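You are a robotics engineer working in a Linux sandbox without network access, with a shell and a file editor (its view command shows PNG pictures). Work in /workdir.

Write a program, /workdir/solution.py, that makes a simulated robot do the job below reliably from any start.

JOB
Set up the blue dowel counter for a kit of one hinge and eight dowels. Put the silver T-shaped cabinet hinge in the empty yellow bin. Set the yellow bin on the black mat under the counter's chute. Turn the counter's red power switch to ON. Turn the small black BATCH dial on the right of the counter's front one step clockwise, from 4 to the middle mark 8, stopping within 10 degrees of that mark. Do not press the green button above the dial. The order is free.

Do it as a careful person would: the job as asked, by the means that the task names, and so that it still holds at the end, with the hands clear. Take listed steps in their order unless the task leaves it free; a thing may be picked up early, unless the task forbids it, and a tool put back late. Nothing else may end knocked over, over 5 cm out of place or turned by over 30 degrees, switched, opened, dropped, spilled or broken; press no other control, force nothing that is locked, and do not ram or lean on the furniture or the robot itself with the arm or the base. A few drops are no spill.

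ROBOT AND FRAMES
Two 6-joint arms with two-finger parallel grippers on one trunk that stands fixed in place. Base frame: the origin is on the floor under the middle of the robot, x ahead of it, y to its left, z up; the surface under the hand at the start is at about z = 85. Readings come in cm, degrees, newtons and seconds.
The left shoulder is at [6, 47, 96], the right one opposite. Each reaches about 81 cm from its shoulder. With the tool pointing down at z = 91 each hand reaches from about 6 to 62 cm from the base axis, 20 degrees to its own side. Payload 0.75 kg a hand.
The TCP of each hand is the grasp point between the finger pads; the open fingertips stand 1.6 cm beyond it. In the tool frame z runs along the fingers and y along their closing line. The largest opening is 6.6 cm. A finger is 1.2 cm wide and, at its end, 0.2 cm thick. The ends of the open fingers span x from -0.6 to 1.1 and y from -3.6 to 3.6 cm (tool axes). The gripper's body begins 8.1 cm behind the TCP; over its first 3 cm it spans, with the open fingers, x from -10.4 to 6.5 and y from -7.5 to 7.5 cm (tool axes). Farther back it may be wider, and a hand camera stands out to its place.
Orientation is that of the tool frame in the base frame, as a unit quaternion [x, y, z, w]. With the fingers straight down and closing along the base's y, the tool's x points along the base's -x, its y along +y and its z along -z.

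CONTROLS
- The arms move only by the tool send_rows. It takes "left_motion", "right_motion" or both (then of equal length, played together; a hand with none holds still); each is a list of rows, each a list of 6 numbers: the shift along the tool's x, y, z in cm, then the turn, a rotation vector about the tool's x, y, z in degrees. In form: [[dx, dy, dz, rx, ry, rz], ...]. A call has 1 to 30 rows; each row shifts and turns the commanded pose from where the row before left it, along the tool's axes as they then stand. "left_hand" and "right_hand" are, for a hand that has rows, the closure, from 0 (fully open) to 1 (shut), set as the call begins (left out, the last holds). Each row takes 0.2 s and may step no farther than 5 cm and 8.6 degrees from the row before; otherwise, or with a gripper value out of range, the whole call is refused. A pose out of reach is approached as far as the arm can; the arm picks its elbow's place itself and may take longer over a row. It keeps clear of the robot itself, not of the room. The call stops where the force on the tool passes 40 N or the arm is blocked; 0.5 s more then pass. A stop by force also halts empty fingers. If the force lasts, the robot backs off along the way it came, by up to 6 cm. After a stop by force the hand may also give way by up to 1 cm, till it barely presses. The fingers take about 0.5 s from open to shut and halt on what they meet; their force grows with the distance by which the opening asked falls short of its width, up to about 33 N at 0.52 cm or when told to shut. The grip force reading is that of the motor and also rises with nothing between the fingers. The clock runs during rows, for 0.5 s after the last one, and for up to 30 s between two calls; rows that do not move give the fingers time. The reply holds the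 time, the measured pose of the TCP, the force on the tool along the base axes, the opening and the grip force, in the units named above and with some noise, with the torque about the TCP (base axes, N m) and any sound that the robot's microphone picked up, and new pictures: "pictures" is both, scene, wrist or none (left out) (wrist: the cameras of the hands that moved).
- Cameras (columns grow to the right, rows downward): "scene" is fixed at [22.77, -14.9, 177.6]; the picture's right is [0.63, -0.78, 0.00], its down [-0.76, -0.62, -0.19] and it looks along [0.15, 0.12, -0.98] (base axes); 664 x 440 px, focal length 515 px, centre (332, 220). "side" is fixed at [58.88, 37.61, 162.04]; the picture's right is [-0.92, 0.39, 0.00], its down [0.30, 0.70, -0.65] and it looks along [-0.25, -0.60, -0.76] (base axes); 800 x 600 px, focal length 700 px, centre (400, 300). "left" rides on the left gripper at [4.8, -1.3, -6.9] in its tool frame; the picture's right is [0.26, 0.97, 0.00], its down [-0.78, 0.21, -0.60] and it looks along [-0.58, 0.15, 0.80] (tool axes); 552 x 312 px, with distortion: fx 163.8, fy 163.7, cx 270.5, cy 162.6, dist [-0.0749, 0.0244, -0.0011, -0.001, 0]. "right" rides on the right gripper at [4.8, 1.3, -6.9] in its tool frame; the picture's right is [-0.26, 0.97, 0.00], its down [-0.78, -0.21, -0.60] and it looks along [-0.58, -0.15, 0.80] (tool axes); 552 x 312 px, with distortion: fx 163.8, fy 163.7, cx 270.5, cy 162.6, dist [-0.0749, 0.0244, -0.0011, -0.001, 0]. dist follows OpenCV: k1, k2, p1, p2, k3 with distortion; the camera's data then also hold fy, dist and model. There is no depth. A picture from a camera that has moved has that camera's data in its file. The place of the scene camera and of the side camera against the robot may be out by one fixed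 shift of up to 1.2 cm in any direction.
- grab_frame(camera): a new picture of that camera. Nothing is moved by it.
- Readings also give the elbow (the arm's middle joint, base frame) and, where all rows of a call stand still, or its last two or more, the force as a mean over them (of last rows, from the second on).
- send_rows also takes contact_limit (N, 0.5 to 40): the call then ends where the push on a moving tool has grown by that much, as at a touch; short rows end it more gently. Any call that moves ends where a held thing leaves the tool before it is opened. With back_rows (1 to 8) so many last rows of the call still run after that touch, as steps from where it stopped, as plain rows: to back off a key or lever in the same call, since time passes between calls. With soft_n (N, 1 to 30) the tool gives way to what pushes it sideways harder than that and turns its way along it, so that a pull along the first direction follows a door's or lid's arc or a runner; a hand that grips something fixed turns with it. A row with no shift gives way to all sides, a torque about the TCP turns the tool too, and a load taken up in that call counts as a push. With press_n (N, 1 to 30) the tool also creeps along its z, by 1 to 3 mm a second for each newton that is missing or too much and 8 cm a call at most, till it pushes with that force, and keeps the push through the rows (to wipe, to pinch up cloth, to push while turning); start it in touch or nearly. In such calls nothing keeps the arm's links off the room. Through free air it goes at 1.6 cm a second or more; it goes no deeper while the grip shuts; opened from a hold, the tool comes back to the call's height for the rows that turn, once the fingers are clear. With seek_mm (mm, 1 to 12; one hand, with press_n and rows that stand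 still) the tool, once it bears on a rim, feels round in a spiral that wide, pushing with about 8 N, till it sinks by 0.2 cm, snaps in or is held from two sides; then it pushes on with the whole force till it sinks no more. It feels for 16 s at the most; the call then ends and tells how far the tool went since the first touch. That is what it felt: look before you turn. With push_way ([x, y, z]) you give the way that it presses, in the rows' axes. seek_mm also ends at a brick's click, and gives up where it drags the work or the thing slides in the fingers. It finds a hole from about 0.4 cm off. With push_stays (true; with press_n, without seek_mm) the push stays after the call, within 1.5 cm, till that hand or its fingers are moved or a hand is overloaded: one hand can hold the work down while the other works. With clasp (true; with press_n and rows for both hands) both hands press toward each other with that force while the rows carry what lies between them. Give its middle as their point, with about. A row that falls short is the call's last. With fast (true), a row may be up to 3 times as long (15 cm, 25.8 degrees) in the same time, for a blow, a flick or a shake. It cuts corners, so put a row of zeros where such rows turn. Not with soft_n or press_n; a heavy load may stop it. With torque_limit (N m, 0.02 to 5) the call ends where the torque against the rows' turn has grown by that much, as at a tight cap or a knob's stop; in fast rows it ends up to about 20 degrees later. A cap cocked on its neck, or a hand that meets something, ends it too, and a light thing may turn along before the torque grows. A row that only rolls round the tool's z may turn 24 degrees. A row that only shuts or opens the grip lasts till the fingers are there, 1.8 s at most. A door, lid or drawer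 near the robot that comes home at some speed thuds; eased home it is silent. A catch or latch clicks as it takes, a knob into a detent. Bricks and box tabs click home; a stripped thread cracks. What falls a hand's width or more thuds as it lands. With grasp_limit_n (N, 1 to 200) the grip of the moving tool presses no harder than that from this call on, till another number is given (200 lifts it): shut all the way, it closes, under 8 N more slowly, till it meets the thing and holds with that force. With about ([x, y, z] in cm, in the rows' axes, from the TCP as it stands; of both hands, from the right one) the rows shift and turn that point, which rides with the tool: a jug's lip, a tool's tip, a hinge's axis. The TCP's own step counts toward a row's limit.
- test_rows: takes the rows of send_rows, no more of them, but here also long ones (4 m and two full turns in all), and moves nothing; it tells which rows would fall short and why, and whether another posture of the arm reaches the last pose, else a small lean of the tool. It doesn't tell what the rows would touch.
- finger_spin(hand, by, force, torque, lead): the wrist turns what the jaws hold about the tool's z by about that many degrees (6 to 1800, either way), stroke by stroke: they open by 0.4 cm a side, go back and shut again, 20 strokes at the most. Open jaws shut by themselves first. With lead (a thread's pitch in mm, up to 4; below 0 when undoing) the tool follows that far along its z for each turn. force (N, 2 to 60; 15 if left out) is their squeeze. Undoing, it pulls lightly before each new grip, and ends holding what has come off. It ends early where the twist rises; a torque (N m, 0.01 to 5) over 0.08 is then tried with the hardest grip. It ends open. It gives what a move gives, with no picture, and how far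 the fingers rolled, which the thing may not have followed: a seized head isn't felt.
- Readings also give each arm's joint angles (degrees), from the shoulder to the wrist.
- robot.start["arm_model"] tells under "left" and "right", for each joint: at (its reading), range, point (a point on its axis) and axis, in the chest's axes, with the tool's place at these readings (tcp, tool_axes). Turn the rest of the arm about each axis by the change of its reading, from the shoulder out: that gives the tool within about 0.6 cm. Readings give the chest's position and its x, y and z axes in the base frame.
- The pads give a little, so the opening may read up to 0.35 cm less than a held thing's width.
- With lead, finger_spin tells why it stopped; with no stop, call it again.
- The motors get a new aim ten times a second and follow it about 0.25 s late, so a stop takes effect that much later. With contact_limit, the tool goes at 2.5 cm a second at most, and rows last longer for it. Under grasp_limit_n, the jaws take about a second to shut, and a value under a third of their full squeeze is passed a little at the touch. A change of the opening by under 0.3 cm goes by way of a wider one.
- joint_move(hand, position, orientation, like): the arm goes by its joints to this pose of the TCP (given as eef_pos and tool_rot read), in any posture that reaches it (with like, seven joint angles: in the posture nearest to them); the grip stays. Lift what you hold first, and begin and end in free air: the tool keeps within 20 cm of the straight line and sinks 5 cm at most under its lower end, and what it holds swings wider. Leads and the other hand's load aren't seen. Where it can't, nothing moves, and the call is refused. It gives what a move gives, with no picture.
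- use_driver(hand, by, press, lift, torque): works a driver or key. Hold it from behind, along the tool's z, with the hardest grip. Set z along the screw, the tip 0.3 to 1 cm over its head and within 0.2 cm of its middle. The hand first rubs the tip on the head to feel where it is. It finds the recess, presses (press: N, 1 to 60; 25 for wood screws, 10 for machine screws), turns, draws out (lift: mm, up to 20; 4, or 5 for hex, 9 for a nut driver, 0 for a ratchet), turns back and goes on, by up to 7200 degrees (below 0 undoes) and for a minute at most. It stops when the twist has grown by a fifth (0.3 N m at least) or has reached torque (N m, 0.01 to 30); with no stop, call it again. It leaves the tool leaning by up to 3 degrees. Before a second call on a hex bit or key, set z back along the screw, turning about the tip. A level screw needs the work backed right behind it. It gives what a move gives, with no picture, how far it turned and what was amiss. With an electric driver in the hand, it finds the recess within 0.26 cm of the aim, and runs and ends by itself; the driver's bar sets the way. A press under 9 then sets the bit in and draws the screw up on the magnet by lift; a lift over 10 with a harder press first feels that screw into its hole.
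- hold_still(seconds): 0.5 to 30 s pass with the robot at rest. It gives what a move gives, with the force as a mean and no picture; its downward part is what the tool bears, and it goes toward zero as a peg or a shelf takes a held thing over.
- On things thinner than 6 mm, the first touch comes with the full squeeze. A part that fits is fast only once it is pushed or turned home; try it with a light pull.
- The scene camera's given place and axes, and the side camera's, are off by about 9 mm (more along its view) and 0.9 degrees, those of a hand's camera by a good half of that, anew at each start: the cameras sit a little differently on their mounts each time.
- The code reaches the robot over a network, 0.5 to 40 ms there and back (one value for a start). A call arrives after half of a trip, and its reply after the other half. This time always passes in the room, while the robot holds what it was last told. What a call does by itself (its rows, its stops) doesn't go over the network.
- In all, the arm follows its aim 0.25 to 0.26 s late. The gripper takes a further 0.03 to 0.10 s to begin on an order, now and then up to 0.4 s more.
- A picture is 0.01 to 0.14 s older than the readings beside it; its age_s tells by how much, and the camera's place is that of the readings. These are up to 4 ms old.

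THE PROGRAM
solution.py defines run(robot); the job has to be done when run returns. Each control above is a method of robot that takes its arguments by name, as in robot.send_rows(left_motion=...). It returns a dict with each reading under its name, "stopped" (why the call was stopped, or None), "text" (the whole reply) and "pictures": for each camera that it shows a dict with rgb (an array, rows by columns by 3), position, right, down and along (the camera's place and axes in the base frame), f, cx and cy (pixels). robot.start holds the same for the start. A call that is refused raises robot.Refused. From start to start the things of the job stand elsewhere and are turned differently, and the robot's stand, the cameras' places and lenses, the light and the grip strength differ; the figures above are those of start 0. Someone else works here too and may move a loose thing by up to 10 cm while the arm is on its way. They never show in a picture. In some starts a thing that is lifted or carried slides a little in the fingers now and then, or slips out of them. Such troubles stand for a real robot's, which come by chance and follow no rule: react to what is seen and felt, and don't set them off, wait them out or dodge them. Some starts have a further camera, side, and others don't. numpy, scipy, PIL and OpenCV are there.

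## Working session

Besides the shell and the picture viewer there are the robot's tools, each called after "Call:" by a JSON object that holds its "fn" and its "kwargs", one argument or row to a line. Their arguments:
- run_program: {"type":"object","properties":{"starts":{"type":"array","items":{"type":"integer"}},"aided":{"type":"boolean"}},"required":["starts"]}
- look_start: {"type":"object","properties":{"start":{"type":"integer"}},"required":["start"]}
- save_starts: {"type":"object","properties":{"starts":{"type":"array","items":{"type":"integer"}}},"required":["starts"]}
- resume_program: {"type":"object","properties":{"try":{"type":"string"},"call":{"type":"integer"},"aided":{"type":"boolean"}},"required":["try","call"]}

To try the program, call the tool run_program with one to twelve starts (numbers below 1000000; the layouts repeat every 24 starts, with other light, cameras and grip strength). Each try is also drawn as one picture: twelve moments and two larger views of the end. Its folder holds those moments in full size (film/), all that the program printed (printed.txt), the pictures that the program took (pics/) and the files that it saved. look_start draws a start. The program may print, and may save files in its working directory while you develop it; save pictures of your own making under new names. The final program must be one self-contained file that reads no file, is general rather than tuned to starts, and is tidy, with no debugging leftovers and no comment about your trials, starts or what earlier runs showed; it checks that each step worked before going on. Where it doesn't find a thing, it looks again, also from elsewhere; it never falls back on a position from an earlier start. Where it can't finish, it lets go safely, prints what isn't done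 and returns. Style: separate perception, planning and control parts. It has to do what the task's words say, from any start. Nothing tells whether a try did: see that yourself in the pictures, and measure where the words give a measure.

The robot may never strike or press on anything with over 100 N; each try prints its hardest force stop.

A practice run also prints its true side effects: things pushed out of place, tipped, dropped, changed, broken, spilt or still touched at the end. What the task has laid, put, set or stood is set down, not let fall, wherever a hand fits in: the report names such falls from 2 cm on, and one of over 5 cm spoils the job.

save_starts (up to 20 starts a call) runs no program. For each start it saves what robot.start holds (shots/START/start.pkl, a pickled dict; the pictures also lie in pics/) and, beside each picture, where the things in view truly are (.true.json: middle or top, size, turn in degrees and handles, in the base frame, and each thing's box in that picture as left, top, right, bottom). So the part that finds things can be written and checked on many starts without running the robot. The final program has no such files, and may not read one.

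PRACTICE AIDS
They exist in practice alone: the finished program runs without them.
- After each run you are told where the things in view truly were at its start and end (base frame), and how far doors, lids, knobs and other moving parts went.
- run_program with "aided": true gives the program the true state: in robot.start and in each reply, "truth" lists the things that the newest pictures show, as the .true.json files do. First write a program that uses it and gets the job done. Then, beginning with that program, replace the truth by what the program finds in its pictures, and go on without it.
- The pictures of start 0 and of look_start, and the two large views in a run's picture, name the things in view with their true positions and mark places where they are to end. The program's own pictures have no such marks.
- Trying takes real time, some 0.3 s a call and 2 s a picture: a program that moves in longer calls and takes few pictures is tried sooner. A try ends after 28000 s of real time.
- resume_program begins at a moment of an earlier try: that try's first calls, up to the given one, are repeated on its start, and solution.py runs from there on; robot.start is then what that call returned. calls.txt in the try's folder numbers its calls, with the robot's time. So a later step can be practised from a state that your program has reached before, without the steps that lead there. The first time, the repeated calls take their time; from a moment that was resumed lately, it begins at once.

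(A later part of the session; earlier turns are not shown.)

```bash
cd /workdir/dev; ls -la . src; wc -l src/*; cat src/10_geometry.py src/20_shapes.py src/25_chain.py
```

```text
.:
total 3040
drwxr-xr-x 3 agent agent    4096 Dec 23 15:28 .
drwxr-xr-x 7 agent agent    4096 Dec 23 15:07 ..
-rw-r--r-- 1 agent agent   26039 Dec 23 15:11 D.pkl
-rw-r--r-- 1 agent agent    3320 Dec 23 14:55 calib.py
-rw-r--r-- 1 agent agent    1651 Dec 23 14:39 common.py
-rw-r--r-- 1 agent agent    1854 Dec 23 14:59 fing.py
-rw-r--r-- 1 agent agent    3025 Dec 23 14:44 kin0.py
-rw-r--r-- 1 agent agent  534222 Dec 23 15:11 m0.jpg
-rw-r--r-- 1 agent agent  309373 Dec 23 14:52 m1.jpg
-rw-r--r-- 1 agent agent 2154751 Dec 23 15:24 m1.png
-rw-r--r-- 1 agent agent    1764 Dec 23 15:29 o0.txt
-rw-r--r-- 1 agent agent    1587 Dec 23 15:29 o1.txt
-rw-r--r-- 1 agent agent   12922 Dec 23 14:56 poses.pkl
drwxr-xr-x 2 agent agent    4096 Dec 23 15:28 src
-rw-r--r-- 1 agent agent    1982 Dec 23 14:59 t1.py
-rw-r--r-- 1 agent agent    1952 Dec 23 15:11 t2.py
-rw-r--r-- 1 agent agent    1138 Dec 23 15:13 t3.py
-rw-r--r-- 1 agent agent    1431 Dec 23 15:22 t4.py
-rw-r--r-- 1 agent agent    1674 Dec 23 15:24 t5.py
-rw-r--r-- 1 agent agent    1600 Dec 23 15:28 t6.py

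src:
total 68
drwxr-xr-x 2 agent agent  4096 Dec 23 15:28 .
drwxr-xr-x 3 agent agent  4096 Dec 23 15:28 ..
-rw-r--r-- 1 agent agent  4492 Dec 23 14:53 10_geometry.py
-rw-r--r-- 1 agent agent  3565 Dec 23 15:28 20_shapes.py
-rw-r--r-- 1 agent agent  3879 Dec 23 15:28 25_chain.py
-rw-r--r-- 1 agent agent  5931 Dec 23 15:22 30_view.py
-rw-r--r-- 1 agent agent  1015 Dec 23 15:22 31_fingers.py
-rw-r--r-- 1 agent agent  3509 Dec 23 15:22 32_register.py
-rw-r--r-- 1 agent agent  6349 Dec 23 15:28 34_things.py
-rw-r--r-- 1 agent agent  2349 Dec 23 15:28 36_calibration.py
-rw-r--r-- 1 agent agent 14216 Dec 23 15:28 40_planning.py
  129 src/10_geometry.py
   76 src/20_shapes.py
   77 src/25_chain.py
  116 src/30_view.py
   22 src/31_fingers.py
   66 src/32_register.py
  128 src/34_things.py
   54 src/36_calibration.py
  307 src/40_planning.py
  975 total
"""Set up the dowel counter: hinge in the bin, bin on the mat, power ON, batch 8.

Lengths are in cm, angles in degrees and poses are 4 x 4 matrices. Unless said
otherwise they are in the counter's frame: the origin lies on the bench under
the middle of the counter's front, x points into the counter and z up.
"""
import itertools
from collections import namedtuple

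import cv2
import numpy as np
from scipy import ndimage
from scipy.spatial.transform import Rotation


# ------------------------------------------------------------------ geometry

def frame(position=(0, 0, 0), turn=(0, 0, 0)):
    """Pose from a position and a rotation vector."""
    pose = np.eye(4)
    pose[:3, :3] = cv2.Rodrigues(np.radians(np.array(turn, float)))[0]
    pose[:3, 3] = position
    return pose


def turn_of(pose):
    return Rotation.from_matrix(pose[:3, :3]).as_rotvec(degrees=True)


def yaw_of(pose):
    return np.degrees(np.arctan2(pose[1, 0], pose[0, 0]))


def inverse(pose):
    return np.linalg.inv(pose)


def apply(pose, points):
    return np.asarray(points, float) @ pose[:3, :3].T + pose[:3, 3]


def shifted(pose, shift):
    return frame(shift) @ pose


def wrapped(angle, period=360.0):
    return (angle + period / 2) % period - period / 2


def norm(vectors):
    return np.linalg.norm(vectors, axis=-1)


def separation(a, b):
    """Distance and angle between two poses."""
    return norm(a[:3, 3] - b[:3, 3]), norm(turn_of(inverse(a) @ b))


def between(a, b, step, swing):
    """Evenly spaced poses after a, up to and with b."""
    distance, angle = separation(a, b)
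    count = max(1, int(np.ceil(max(distance / step, angle / swing))))
    shift, turn = b[:3, 3] - a[:3, 3], turn_of(inverse(a) @ b)
    return [shifted(a @ frame(turn=turn * k / count), shift * k / count) for k in range(1, count + 1)]


class Box:
    """A block with bounds in its own frame. Its tone is how warm it looks; NaN if that is unknown."""

    def __init__(self, x, y, z, tone=np.nan, pose=None):
        self.bounds = np.array([x, y, z], float)
        self.tone = tone
        self.pose = np.eye(4) if pose is None else pose

    def placed(self, pose):
        return Box(*self.bounds, self.tone, pose @ self.pose)

    def blind(self, margin):
        """A grown copy that only hides what lies behind it."""
        return Box(*(self.bounds + [-margin, margin]), np.nan, self.pose)

    def local(self, points):
        return (points - self.pose[:3, 3]) @ self.pose[:3, :3]

    def distance(self, points):
        """Signed distance of points from the surface."""
        beyond = np.abs(self.local(points) - self.bounds.mean(1)) - np.ptp(self.bounds, axis=1) / 2
        return norm(np.maximum(beyond, 0)) + np.minimum(beyond.max(-1), 0)

    def hit(self, origin, rays):
        """How far rays travel before they enter the block; infinite where they miss it."""
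        slope = 1 / (rays @ self.pose[:3, :3] + 1e-12)
        low, high = (self.bounds.T - self.local(origin))[:, None] * slope
        enter, leave = np.minimum(low, high).max(-1), np.maximum(low, high).min(-1)
        return np.where((enter <= leave) & (enter > 0), enter, np.inf)

    def edges(self, spacing):
        """Points along the twelve edges, and the edges' directions there."""
        points, directions = [], []
        for axis in range(3):
            ticks = list(self.bounds)
            count = max(1, int(np.ptp(ticks[axis]) / spacing))
            ticks[axis] = np.linspace(*ticks[axis], 2 * count + 1)[1::2]
            points += itertools.product(*ticks)
            directions += [self.pose[:3, axis]] * 4 * count
        return apply(self.pose, points), np.array(directions)

    def skin(self, spacing):
        """Points that cover the surface."""
        ticks = [np.linspace(low, high, int(np.ceil((high - low) / spacing)) + 1) for low, high in self.bounds]
        points = np.array(list(itertools.product(*ticks)))
        return apply(self.pose, points[(points[..., None] == self.bounds).any((1, 2))])


def place(boxes, pose):
    return [box.placed(pose) for box in boxes]


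def blind(boxes, margin):
    return [box.blind(margin) for box in boxes]


def cast(origin, rays, boxes):
    """Distance to the first block that each ray meets, and that block's tone."""
    hits = np.array([box.hit(origin, rays) for box in boxes])
    distance, tones = hits.min(0), np.array([box.tone for box in boxes])
    return distance, np.where(np.isfinite(distance), tones[hits.argmin(0)], np.nan)


# -------------------------------------------------------------------- shapes

BLUE, GREY, WOOD, YELLOW = -0.28, 0.0, 0.23, 0.7

BENCH_HEIGHT = 85.0
BENCH = Box((-23, 60), (-150, 150), (-5, 0), WOOD)
BODY = Box((0.05, 36), (-17, 17), (0, 26), BLUE)
HOPPER = Box((-1, 36), (-17, 17), (26, 52))
MAT = Box((-22, 0), (-9, 9), (0, 0.8), GREY)
CHUTE = Box((-12, 0.1), (-3, 3), (13, 16), GREY)
DISPLAY = Box((-0.05, 0.1), (-7.45, 7.45), (19.85, 24.3), GREY)
PANELS = [Box((0, 0.1), (y - 4.05, y + 4.05), (9.95, 18.05), GREY) for y in (11.5, -11.5)]
KNOB_SPACES = [Box((-3, 0), (y - 1.7, y + 1.7), (12.3, 15.7)) for y in (11.5, -11.5)]
BUTTON = Box((-1.8, 0), (-15.5, -10.5), (19, 24.5))
LANDMARKS = [MAT, CHUTE, DISPLAY] + PANELS
BACKDROP = [BENCH, BODY, HOPPER, BUTTON] + KNOB_SPACES
STATION = LANDMARKS + BACKDROP
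COUNTER = [BODY, HOPPER, CHUTE, BUTTON] + KNOB_SPACES

# The bin's frame lies under its middle, with x toward its low wall.
BIN_FLOOR = 0.3
BIN_BULK = Box((-8, 8), (-7, 7), (0, 5), YELLOW)
BIN_WALLS = [Box((-8, 8), (6.8, 7), (0, 5), YELLOW), Box((-8, 8), (-7, -6.8), (0, 5), YELLOW),
             Box((-8, -7.8), (-7, 7), (0, 5), YELLOW), Box((7.8, 8), (-7, 7), (0, 2.5), YELLOW)]
BIN_LABEL = Box((8, 8.05), (-5, 5), (-0.1, 2.3))
BIN = BIN_WALLS + [BIN_LABEL, Box((-8, 8), (-7, 7), (0, BIN_FLOOR), YELLOW)]

# The hinge's frame lies under the middle of its arm, with x toward the cup and its cross plate.
HINGE = [Box((-3.3, 3.6), (-0.85, 0.85), (0, 1.5)), Box((3.6, 4.8), (-1.3, 1.3), (0, 1.5)),
         Box((4.8, 7.1), (-3.1, 3.1), (0, 1.5))]
HINGE_MIDDLE = np.array([2.2, 0, 0])

# A knob's angle is that of its pointer, clockwise from straight up; rest is its first mark.
Knob = namedtuple("Knob", "name y rest wanted tolerance")
SWITCH = Knob("the power switch", 11.5, -45.0, 45.0, 7.0)
DIAL = Knob("the batch dial", -11.5, -60.0, 0.0, 4.5)
KNOB_HEIGHT, KNOB_DEPTH = 14.0, 2.75

# The middle of the fingertips in the tool frame, and the widest opening.
TIPS = np.array([0.3, 0, 1.6])
FULL_GAP = 6.6


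def finger_boxes(gap):
    """The tapering fingers in the tool frame."""
    tiers = [(0.8, 0.6, -1.1, 0), (1.3, 1.1, -2.5, -1.1), (2, 1.7, -4.4, -2.5), (3.1, 2.4, -9.7, -4.4)]
    return [Box((-half, half), sorted((side * gap / 2, side * (gap / 2 + thick))), (back, front), pose=frame(TIPS))
            for side in (-1, 1) for half, thick, back, front in tiers]


def hand_boxes(side):
    """Rail, motor, bracket and camera of a gripper, in the tool frame."""
    camera = (-2.6, 0) if side == "left" else (0, 2.6)
    return [Box((-2.7, 3.2), (-7.5, 7.5), (-10.8, -8)), Box((-3, 3), (-3, 3), (-22, -10.8)),
            Box((-11.5, -5.2), (-2.7, 2.7), (-13.5, -9.5)), Box((-5.2, -3), (-1.5, 1.5), (-14, -11.5)),
            Box((3.2, 6.7), camera, (-9, -6.6))]


def limb_box(start, end, radius):
    """A block around an arm's link."""
    length = norm(end - start)
    turn = Rotation.align_vectors([(end - start) / length], [(0, 0, 1)])[0].as_rotvec(degrees=True)
    return Box((-radius, radius), (-radius, radius), (-radius, length + radius), pose=frame(start, turn))


def level_under(point, bin_pose=None):
    """Height of what a thing stands on at this place: the bench, the mat or the floor of the bin."""
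    if bin_pose is not None and inside(bin_pose, point):
        return bin_pose[2, 3] + BIN_FLOOR
    return MAT.bounds[2, 1] if MAT.distance(np.array([point[0], point[1], 0.4])) < 0 else 0.0


def inside(bin_pose, point):
    return BIN_BULK.distance(apply(inverse(bin_pose), [point[0], point[1], bin_pose[2, 3] + 2.5])) < 0


# ---------------------------------------------------------------- kinematics

def about_y(angle):
    c, s = np.cos(np.radians(angle)), np.sin(np.radians(angle))
    return np.array([[c, 0, s], [0, 1, 0], [-s, 0, c]])


def about_z(angle):
    c, s = np.cos(np.radians(angle)), np.sin(np.radians(angle))
    return np.array([[c, -s, 0], [s, c, 0], [0, 0, 1]])


class Chain:
    """One arm in the base frame. Its joints are waist, shoulder, elbow, forearm roll, wrist pitch and wrist roll."""

    MOVING = [0, 1, 3, 4, 5, 6]

    def __init__(self, model, chest):
        _, shoulder, elbow, _, wrist, _ = np.array(model["point"])[self.MOVING]
        self.shoulder = shoulder + chest
        self.sense = np.sign(model["axis"][0][2])
        self.upper, self.fore, self.hand = norm(np.diff([shoulder, elbow, wrist, model["tcp"]], axis=0))
        outward = about_z(self.sense * model["at"][0])[:, 0]
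        self.crook = np.degrees(np.arctan2((elbow - shoulder) @ outward, (elbow - shoulder)[2])) - model["at"][1]
        self.low, self.high = np.array(model["range"])[self.MOVING].T

    def links(self, q):
        """A point on each joint's axis, the axes, and the tool's pose."""
        waist = about_z(self.sense * q[0])
        fore = waist @ about_y(q[1] + q[2])
        wrist = fore @ about_z(self.sense * q[3]) @ about_y(q[4])
        elbow = self.shoulder + self.upper * (waist @ about_y(q[1] + self.crook))[:, 2]
        centre = elbow + self.fore * fore[:, 2]
        tool = np.eye(4)
        tool[:3, :3], tool[:3, 3] = wrist @ about_z(self.sense * q[5]), centre + self.hand * wrist[:, 2]
        axes = [self.sense * waist[:, 2], waist[:, 1], waist[:, 1],
                self.sense * fore[:, 2], wrist[:, 1], self.sense * wrist[:, 2]]
        return np.array([self.shoulder, self.shoulder, elbow, centre, centre, centre]), np.array(axes), tool

    def tool(self, q):
        return self.links(q)[2]

    def solve(self, tool, bend):
        """Joint angles for a tool pose, with the wrist pitched to the side of bend; None if it is too far."""
        x, y, z = tool[:3, 3] - self.hand * tool[:3, 2] - self.shoulder
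        span = np.sqrt(x * x + y * y + z * z)
        if not 10 < span < self.upper + self.fore:
            return None
        heading, slope = np.degrees([np.arctan2(y, x), np.arctan2(np.hypot(x, y), z)])
        sides = np.array([self.upper, self.fore])
        rise, fall = np.degrees(np.arccos((sides ** 2 + span ** 2 - sides[::-1] ** 2) / (2 * sides * span)))
        shoulder = slope - rise - self.crook
        m = (about_z(heading) @ about_y(slope + fall)).T @ tool[:3, :3]
        s = 1 if bend >= 0 else -1
        roll, pitch, spin = np.degrees([np.arctan2(s * m[1, 2], s * m[0, 2]),
                                        np.arctan2(s * np.hypot(m[0, 2], m[1, 2]), m[2, 2]),
                                        np.arctan2(s * m[2, 1], -s * m[2, 0])])
        return np.array([self.sense * heading, shoulder, slope + fall - shoulder,
                         self.sense * roll, pitch, self.sense * spin])

    def slack(self, q):
        """Degrees left before a joint limit, a straight elbow, or a straight or folded wrist."""
        return min((q - self.low).min() - 3, (self.high - q).min() - 3,
                   q[2] - self.crook - 15, abs(q[4]) - 6, 105 - abs(q[4]))

    def burden(self, q):
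        """The torque of the arm's own weight on each joint, in N m."""
        points, axes, tool = self.links(q)
        masses = [(2, 7.0, points[[1, 2]].mean(0)), (3, 9.0, points[[2, 3]].mean(0)),
                  (6, 6.5, apply(tool, (-0.7, 0, -11)))]
        torque = np.zeros(6)
        for carriers, weight, centre in masses:
            lever = centre - points[:carriers]
            torque[:carriers] += weight / 100 * (lever[:, 0] * axes[:carriers, 1] - lever[:, 1] * axes[:carriers, 0])
        return torque
```

```bash
cd /workdir/dev; cat src/30_view.py src/31_fingers.py src/32_register.py
```

```text
# ---------------------------------------------------------------- perception

Fit = namedtuple("Fit", "pose support count covariance")


class View:
    """A picture, its camera's given and corrected pose, and the parts of the robot that screened it."""

    def __init__(self, picture):
        self.rgb = np.asarray(picture["rgb"], np.float32)
        axes = np.column_stack([picture["right"], picture["down"], picture["along"]])
        self.given = frame(picture["position"], turn_of(axes))
        self.pose = self.given
        self.focal = np.array([picture["f"], picture.get("fy", picture["f"])])
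        self.centre = np.array([picture["cx"], picture["cy"]]) - 0.5
        self.lens = np.zeros(5) if picture.get("dist") is None else np.array(picture["dist"], float)
        self.size = np.array(self.rgb.shape[1::-1])
        red, _, blue = cv2.split(cv2.GaussianBlur(self.rgb, (0, 0), 0.7))
        self.warmth = (red - blue) / (red + blue + 20)
        self.grey = self.rgb.mean(-1)
        self.screens = []

    @property
    def eye(self):
        return self.pose[:3, 3]

    def project(self, points):
        """Pixels of points; far outside the picture for those that are behind the camera."""
        local = (np.asarray(points, float) - self.eye) @ self.pose[:3, :3]
        x, y = np.moveaxis(np.clip(local[..., :2] / np.maximum(local[..., 2:], 1e-6), -5, 5), -1, 0)
        k1, k2, p1, p2, k3 = self.lens
        r2 = x * x + y * y
        gain = 1 + r2 * (k1 + r2 * (k2 + r2 * k3))
        bent = [x * gain + 2 * p1 * x * y + p2 * (r2 + 2 * x * x), y * gain + p1 * (r2 + 2 * y * y) + 2 * p2 * x * y]
        return np.stack(bent, -1) * self.focal + self.centre

    def shows(self, pixels, border=2):
        return ((pixels >= border) & (pixels <= self.size - 1 - border)).all(-1)

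    def rays(self, points):
        """Unit vectors from the camera to points, and the points' distances."""
        distance = norm(points - self.eye)
        return (points - self.eye) / distance[..., None], distance

    def sees(self, points, boxes):
        """Which points are in the picture and not behind any of the blocks."""
        rays, distance = self.rays(points)
        return self.shows(self.project(points)) & (cast(self.eye, rays, boxes)[0] > distance - 0.15)


def sample(image, pixels):
    return ndimage.map_coordinates(image, [pixels[..., 1], pixels[..., 0]], order=1, mode="nearest")


def outline(view, boxes, others, spacing=0.5):
    """Visible points of the blocks' edges where the tone changes.

    Their directions along the edges are such that the warmer side lies on the right in the picture.
    """
    points, along = map(np.concatenate, zip(*[box.edges(spacing) for box in boxes]))
    world = boxes + others
    rays, _ = view.rays(points)
    across = np.cross(rays, along)
    slant = norm(across)
    across *= 0.02 / (slant[:, None] + 1e-9)
    right, left = (cast(view.eye, view.rays(points + side * across)[0], world)[1] for side in (1, -1))
    keep = view.sees(points, world) & (slant > 0.2) & (np.abs(np.nan_to_num(right - left)) > 0.1)
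    return points[keep], along[keep] * np.sign(right - left)[keep, None]


def nearest_edges(view, image, points, along, reach, contrast):
    """Search across an outline for the place where the image rises; gives pixels, normals, offsets, found."""
    pixels = view.project(points)
    tangent = view.project(points + 0.02 * along) - pixels
    normals = tangent[:, ::-1] * [-1, 1] / (norm(tangent)[:, None] + 1e-12)
    steps = np.arange(-reach - 1.5, reach + 1.6, 0.5)
    profile = sample(image, pixels[:, None] + normals[:, None] * steps[:, None])
    slope = 2 * ndimage.gaussian_filter1d(profile, 1.6, axis=1, order=1, mode="nearest")
    before, here, after = slope[:, :-2], slope[:, 1:-1], slope[:, 2:]
    peak = (here >= before) & (here > after) & (here > contrast)
    merit = peak * np.minimum(here, 4 * contrast) / (1 + (steps[1:-1] / reach) ** 2)
    best = np.arange(len(points)), merit.argmax(1)
    bend = np.minimum(before[best] + after[best] - 2 * here[best], -1e-6)
    offsets = steps[1:-1][best[1]] + np.clip(0.25 * (before[best] - after[best]) / bend, -0.5, 0.5)
    return pixels, normals, offsets, peak[best] & view.shows(pixels)


def fit_outline(sights, guess, start, doubt, reaches, contrast=4.0):
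    """Move a body till its outlines lie on the edges of the pictures.

    sights(pose) lists (view, image, points, along) for the body at that pose. The fit sets out from start; doubt
    tells how far the body may be from guess, along and about each of its own axes.
    """
    doubt = np.maximum(np.array(doubt, float), 1e-3)
    pose = start
    for reach in reaches:
        shifts, slopes, count = [np.zeros(0)], [np.zeros((0, 6))], 0
        for view, image, points, along in sights(pose):
            pixels, normals, offsets, found = nearest_edges(view, image, points, along, reach, contrast)
            local = apply(inverse(pose), points)
            nudged = [view.project(apply(pose @ frame(d[:3], d[3:]), local)) for d in 0.01 * np.eye(6)]
            slopes.append((100 * ((np.array(nudged) - pixels) * normals).sum(-1)).T[found])
            shifts.append(offsets[found])
            count += len(points)
        shifts, slopes = np.concatenate(shifts), np.concatenate(slopes)
        drift = inverse(guess) @ pose
        drift, step = np.r_[drift[:3, 3], turn_of(drift)], np.zeros(6)
        for scale in np.geomspace(reach, max(0.5, reach / 6), 6):
            weight = 0.5 / (1 + ((shifts - slopes @ step) / scale) ** 2) ** 2
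            stiffness = (slopes.T * weight) @ slopes + np.diag(doubt ** -2)
            step = np.linalg.solve(stiffness, (slopes.T * weight) @ shifts - drift / doubt ** 2)
        pose = pose @ frame(step[:3], step[3:])
    agree = int((np.abs(shifts - slopes @ step) < 1.3).sum())
    return Fit(pose, agree / max(count, 1), agree, np.linalg.inv(stiffness))


def fit_mount(views, mount, gap):
    """The hand camera's true pose in the tool frame, from the outline of the fingertips in its pictures."""
    points, along = [], []
    for side in (-1, 1):
        corners = np.array([(1.05, 0.95, -2.5), (0.44, 0.07, 0), (-0.44, 0.04, 0), (-1.77, 0.4, -4)])
        corners = (corners + [0, gap / 2, 0]) * [1, side, 1] + TIPS
        for a, b in zip(corners, corners[1:]):
            points += list(np.linspace(a, b, 14)[2:-2])
            along += [side * (b - a) / norm(b - a)] * 10
    points, along = np.array(points), np.array(along)
    for view in views:
        view.pose = mount

    def sights(pose):
        return [(view, np.clip(view.grey, 45, 200), apply(pose, points), along) for view in views]

    fits = [fit_outline(sights, np.eye(4), frame((x, y, 0)), (0.4, 0.4, 0.4, 0, 0, 0), (10, 6, 4, 2))
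            for x in (-0.6, 0, 0.6) for y in (-0.5, 0, 0.5)]
    fit = max(fits, key=lambda f: f.count)
    return fit._replace(pose=inverse(fit.pose) @ mount)


def tone_marks(view):
    """Visible points of the counter and the bench before it, their tones, and weights that balance the tones."""
    front = np.array(list(itertools.product([0], np.arange(-16, 16.1, 1.3), np.arange(1.5, 26, 1.3))))
    bench = np.array(list(itertools.product(np.arange(-21, 0, 2), np.arange(-16, 17, 2), [0.8])))
    points = np.vstack([front, bench])
    tones = cast(view.eye, view.rays(points)[0], STATION + view.screens)[1]
    keep = np.isfinite(tones)
    _, kind, counts = np.unique((tones + (points[:, 0] < 0))[keep], return_inverse=True, return_counts=True)
    return points[keep], tones[keep], 1 / (counts[kind] + 30.0)


def tone_match(view, points, tones, weights):
    """How well the picture has the expected tones at the points, from -1 to 1."""
    pixels = view.project(points)
    match = np.clip(2 - np.abs(sample(view.warmth, pixels) - tones) / 0.07, -1, 1)
    return (match * view.shows(pixels)) @ weights / (weights.sum() + 1e-9)


def register(view, doubt, swing):
    """Correct the view's pose by the counter's landmarks; swing is how far off its aim may be."""
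    guess = view.pose
    points, tones, weights = tone_marks(view)
    aims = np.linspace(-swing, swing, 13)
    turns = np.array(list(itertools.product(aims, aims, aims[2::4])))
    moved = np.array([apply(guess @ frame(turn=turn) @ inverse(guess), points) for turn in turns])
    turn = turns[(tone_match(view, moved, tones, weights) - 0.002 * norm(turns)).argmax()]
    image = view.rgb[..., 0] - view.rgb[..., 2]

    # The body that is fitted is the room, as seen from a camera that stays at the guess.
    def sights(pose):
        motion = pose @ inverse(guess)
        view.pose = inverse(motion) @ guess
        points, along = outline(view, LANDMARKS, BACKDROP + view.screens)
        view.pose = guess
        return [(view, image, apply(motion, points), along @ motion[:3, :3].T)]

    fits = [fit_outline(sights, guess, start, doubt, (12, 9, 6, 4, 3, 2))
            for start in (guess, guess @ frame(turn=turn))]
    fit = max(fits, key=lambda f: f.count)
    view.pose = guess @ inverse(fit.pose) @ guess
    return fit


def find_counter(view, robot_parts):
    """Register a fixed camera. Gives the base's pose in the counter's frame, or None if the counter isn't seen."""
    stands = [frame((x, y, BENCH_HEIGHT), (0, 0, yaw))
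              for x in np.arange(40, 85, 1.5) for y in np.arange(-45, 45, 1.5) for yaw in (0, -12, 12)]
    stand = stands[len(stands) // 2]
    for _ in range(2):
        view.pose, view.screens = inverse(stand) @ view.given, []
        points, tones, weights = tone_marks(view)
        view.pose = view.given
        match = np.concatenate([tone_match(view, np.array([apply(s, points) for s in stands[k:k + 500]]),
                                           tones, weights) for k in range(0, len(stands), 500)])
        stand = stands[match.argmax()]
        stands = [stand @ frame((x, y, 0), (0, 0, yaw))
                  for x in np.arange(-4, 4.1, 0.8) for y in np.arange(-4, 4.1, 0.8) for yaw in range(-12, 13, 3)]
    view.pose, view.screens = inverse(stand) @ view.given, place(robot_parts, inverse(stand))
    fit = register(view, (4, 4, 2, 0.8, 0.8, 2), 1)
    base = view.pose @ inverse(view.given)
    if fit.support < 0.55 or fit.count < 90 or base[2, 2] < np.cos(np.radians(3)):
        return None
    origin = apply(inverse(base), (0, 0, 0))
    return inverse(frame((origin[0], origin[1], BENCH_HEIGHT), (0, 0, -yaw_of(base))))
```

```bash
cd /workdir/dev; cat src/34_things.py src/36_calibration.py
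```

```text
CELL = 0.2
GRID = np.stack(np.meshgrid(np.arange(-34, 26, CELL), np.arange(-36, 60, CELL), indexing="ij"), -1)


def grid_points(height, stride=1):
    places = GRID[stride // 2::stride, stride // 2::stride]
    heights = np.broadcast_to(height, GRID.shape[:2])[stride // 2::stride, stride // 2::stride]
    return np.dstack([places, heights])


def spread_out(coarse):
    return cv2.resize(coarse.astype(np.float32), GRID.shape[1::-1], interpolation=cv2.INTER_LINEAR)


def top_view(views, evidence, heights, screens):
    """Map of the bench, from -1 to 1, of where the views show a thing at all of these heights; 0 where unseen."""
    total, weights = np.zeros(GRID.shape[:2], np.float32), np.zeros(GRID.shape[:2], np.float32)
    for view in views:
        image = evidence(view)
        value = np.min([sample(image, view.project(grid_points(h))) for h in heights], 0)
        coarse = [grid_points(h, 4) for h in heights]
        seen = np.all([view.sees(c.reshape(-1, 3), screens + view.screens) for c in coarse], 0)
        detail = np.clip(view.focal[0] / norm(coarse[0] - view.eye) / 4, 1, 3) ** 2
        weight = spread_out(seen.reshape(detail.shape) * detail)
        total += weight * value
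        weights += weight
    return total / np.maximum(weights, 1)


def match_shape(chart, shape, rim, yaws, bias):
    """Where a footprint best fits a map: filled, with an empty rim around it. Gives its pose and a score up to 1."""
    half = int((max(np.abs(box.bounds[:2]).max() for box in shape) * 1.4 + rim) / CELL)
    ticks = np.arange(-half, half + 1) * CELL
    patch = np.stack(np.meshgrid(ticks, ticks, [0.7], indexing="ij"), -1)[:, :, 0]

    def best_at(yaw):
        distance = np.min([box.distance(patch @ about_z(yaw)) for box in shape], 0)
        filled = np.clip(0.5 - distance / CELL, 0, 1)
        around = np.clip(0.5 + (rim - distance) / CELL, 0, 1) - filled
        kernel = (filled / filled.sum() - around / around.sum()) / 2
        score = cv2.filter2D(chart, -1, kernel.astype(np.float32), borderType=cv2.BORDER_CONSTANT) + bias
        cell = np.unravel_index(score.argmax(), score.shape)
        return float(score[cell]), yaw, cell

    _, rough, _ = max(map(best_at, yaws))
    score, yaw, cell = max(map(best_at, rough + np.arange(-4.5, 5, 1.5)))
    return frame((*GRID[cell], 0), (0, 0, yaw)), score


def yellowness(view):
    red, green, _ = cv2.split(view.rgb)
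    return np.where((green > 0.5 * red) & (green < red), np.clip((view.warmth - 0.46) / 0.08, -1, 1), -1)


def find_bin(views):
    """The pose of the bin where it stands on the bench or the mat, or None."""
    chart = top_view(views, yellowness, [1.0, 3.5], STATION)
    pose, score = match_shape(chart, [BIN_BULK], 1.5, range(0, 180, 6), 0)
    if score < 0.3:
        return None
    pose[2, 3] = level_under(pose[:3, 3])
    images = [view.rgb[..., 0] - 1.7 * view.rgb[..., 2] for view in views]

    def sights(at):
        return [(view, image, *outline(view, place(BIN, at), STATION + view.screens))
                for view, image in zip(views, images)]

    guesses = [pose @ frame(turn=(0, 0, yaw)) for yaw in (0, 90, 180, 270)]
    fit = max((fit_outline(sights, g, g, (1.5, 1.5, 0, 0, 0, 6), (9, 6, 4, 2), 6) for g in guesses),
              key=lambda f: f.count)
    return fit.pose if fit.count > 25 else pose


def metal_evidence(view):
    """Bare metal is less warm than wood or yellow plastic, and lighter than the mat."""
    def level(image, points, default):
        seen = view.sees(points, STATION + view.screens)
        return np.median(sample(image, view.project(points[seen]))) if seen.sum() > 20 else default

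    mat = MAT.skin(1.0)
    mat = mat[mat[:, 2] > 0]
    dark = level(view.grey, mat, 0.35 * np.median(view.grey))
    light = np.log((cv2.GaussianBlur(view.grey, (0, 0), 0.6) + 5) / (dark + 5))
    return np.clip(np.minimum((light - 0.27) / 0.12, (0.15 - view.warmth) / 0.04), -1, 1)


def find_hinge(views, bin_pose, near):
    """The hinge's pose on the mat, on the bench or in the bin, and how sure that is. Places nearby are preferred."""
    flat = grid_points(0.4)
    screens = STATION + ([] if bin_pose is None else [BIN_BULK.placed(bin_pose)])
    chart = top_view(views, metal_evidence, [np.clip(2.3 - 0.2 * MAT.distance(flat), 1.1, 1.9)], screens)
    if bin_pose is not None:
        within = BIN_BULK.placed(bin_pose).distance(grid_points(bin_pose[2, 3] + 2.5)) < 0
        chart[within] = top_view(views, lambda view: np.clip((0.52 - view.warmth) / 0.08, -1, 1),
                                 [bin_pose[2, 3] + BIN_FLOOR + 1.1], STATION + place(BIN, bin_pose))[within]
    bias = -0.015 * np.maximum(norm(GRID - near[:2]) - 15, 0) - 0.1 * np.maximum(BENCH.distance(flat) - 3, 0)
    pose, score = match_shape(chart, HINGE, 1.0, range(0, 360, 8), bias)
    pose[2, 3] = level_under(apply(pose, HINGE_MIDDLE), bin_pose)
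    return pose, score


def find_clutter(views, known):
    """Map of the distance to whatever else lies on the bench."""
    def bare(view):
        return np.clip((view.warmth - 0.1) / 0.04, -1, 1)

    chart = top_view(views, bare, [0.5], blind(COUNTER + [MAT] + known, 1.0))
    taken = ndimage.binary_opening((chart < -0.3) & (GRID[..., 0] > BENCH.bounds[0, 0]), iterations=2)
    return ndimage.distance_transform_edt(~taken) * CELL if taken.any() else np.full(taken.shape, 99.0)


def read_knob(view, knob):
    """The angle of the white pointer on a knob's front, or None if it doesn't stand out."""
    angles = np.arange(-100, 100.1, 0.5)

    def line(offset, first, last):
        return np.linspace((-KNOB_DEPTH, offset, first), (-KNOB_DEPTH, offset, last), 8)

    lines = np.array([line(0, 0.8, 1.4), line(-0.29, 0.7, 1.4), line(0.29, 0.7, 1.4), line(0, -1.3, 0.4)])
    points = np.array([apply(frame((0, knob.y, KNOB_HEIGHT), (angle, 0, 0)), lines) for angle in angles])
    pointer, left, right, blade = sample(view.rgb[..., 1], view.project(points)).mean(-1).T
    ridge = ndimage.gaussian_filter1d(pointer - (left + right) / 2, 4)
    best = (ridge - np.abs(left - right) / 2).argmax()
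    best = np.where(np.abs(angles - angles[best]) <= 5, ridge, -np.inf).argmax()
    plain = pointer[best] > 1.25 * max(left[best], right[best], blade[best]) + 5
    return angles[best] if plain and view.shows(view.project(points[best])).all() else None


class Calibration:
    """Kalman filter for where an arm's tool truly is at given joint readings.

    Its state is the base's shift and yaw, an offset for each joint, and a small rest that only holds nearby.
    """

    DOUBT = np.array([1.5, 1.5, 0.4, 0.7] + [1.5, 0.8, 1.0, 2.5, 3.0, 3.5] + [0.2] * 3 + [0.5] * 3)

    def __init__(self, chain, base):
        self.chain, self.base = chain, base
        self.state = np.zeros(16)
        self.covariance = np.diag(self.DOUBT ** 2)
        self.sightings = []

    def parts(self, state):
        base = frame(state[:3], (0, 0, state[3])) @ self.base
        return base, state[4:10], frame(state[10:13], state[13:])

    def tool(self, q, nudge=0):
        base, offsets, rest = self.parts(self.state + nudge)
        return base @ self.chain.tool(q + offsets) @ rest

    def skeleton(self, q):
        """Shoulder, elbow and wrist."""
        base, offsets, _ = self.parts(self.state)
        return apply(base, self.chain.links(q + offsets)[0][1:4])

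    def joints(self, tool, bend):
        base, offsets, rest = self.parts(self.state)
        q = self.chain.solve(inverse(base) @ tool @ inverse(rest), bend)
        return None if q is None else q - offsets

    def learn(self, q, mount, camera, covariance):
        """Take in a measured pose of the hand camera, unless it is implausible."""
        def miss(pose):
            change = inverse(self.tool(q) @ mount) @ pose
            return np.r_[change[:3, 3], turn_of(change)]

        distance, angle = separation(self.sightings[-1], camera) if self.sightings else (0, 0)
        kept = np.r_[np.ones(10), np.full(6, np.exp(-distance / 20 - angle / 60))]
        self.state = self.state * kept
        self.covariance = self.covariance * np.outer(kept, kept) + np.diag((1 - kept ** 2) * self.DOUBT ** 2)
        slopes = np.column_stack([100 * miss(self.tool(q, nudge) @ mount) for nudge in 0.01 * np.eye(16)])
        weight = np.linalg.inv(slopes @ self.covariance @ slopes.T + covariance)
        surprise = miss(camera)
        if surprise @ weight @ surprise > 45:
            return False
        gain = self.covariance @ slopes.T @ weight
        self.state = self.state + gain @ surprise
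        self.covariance = self.covariance - gain @ slopes @ self.covariance
        self.sightings.append(camera)
        return True
```

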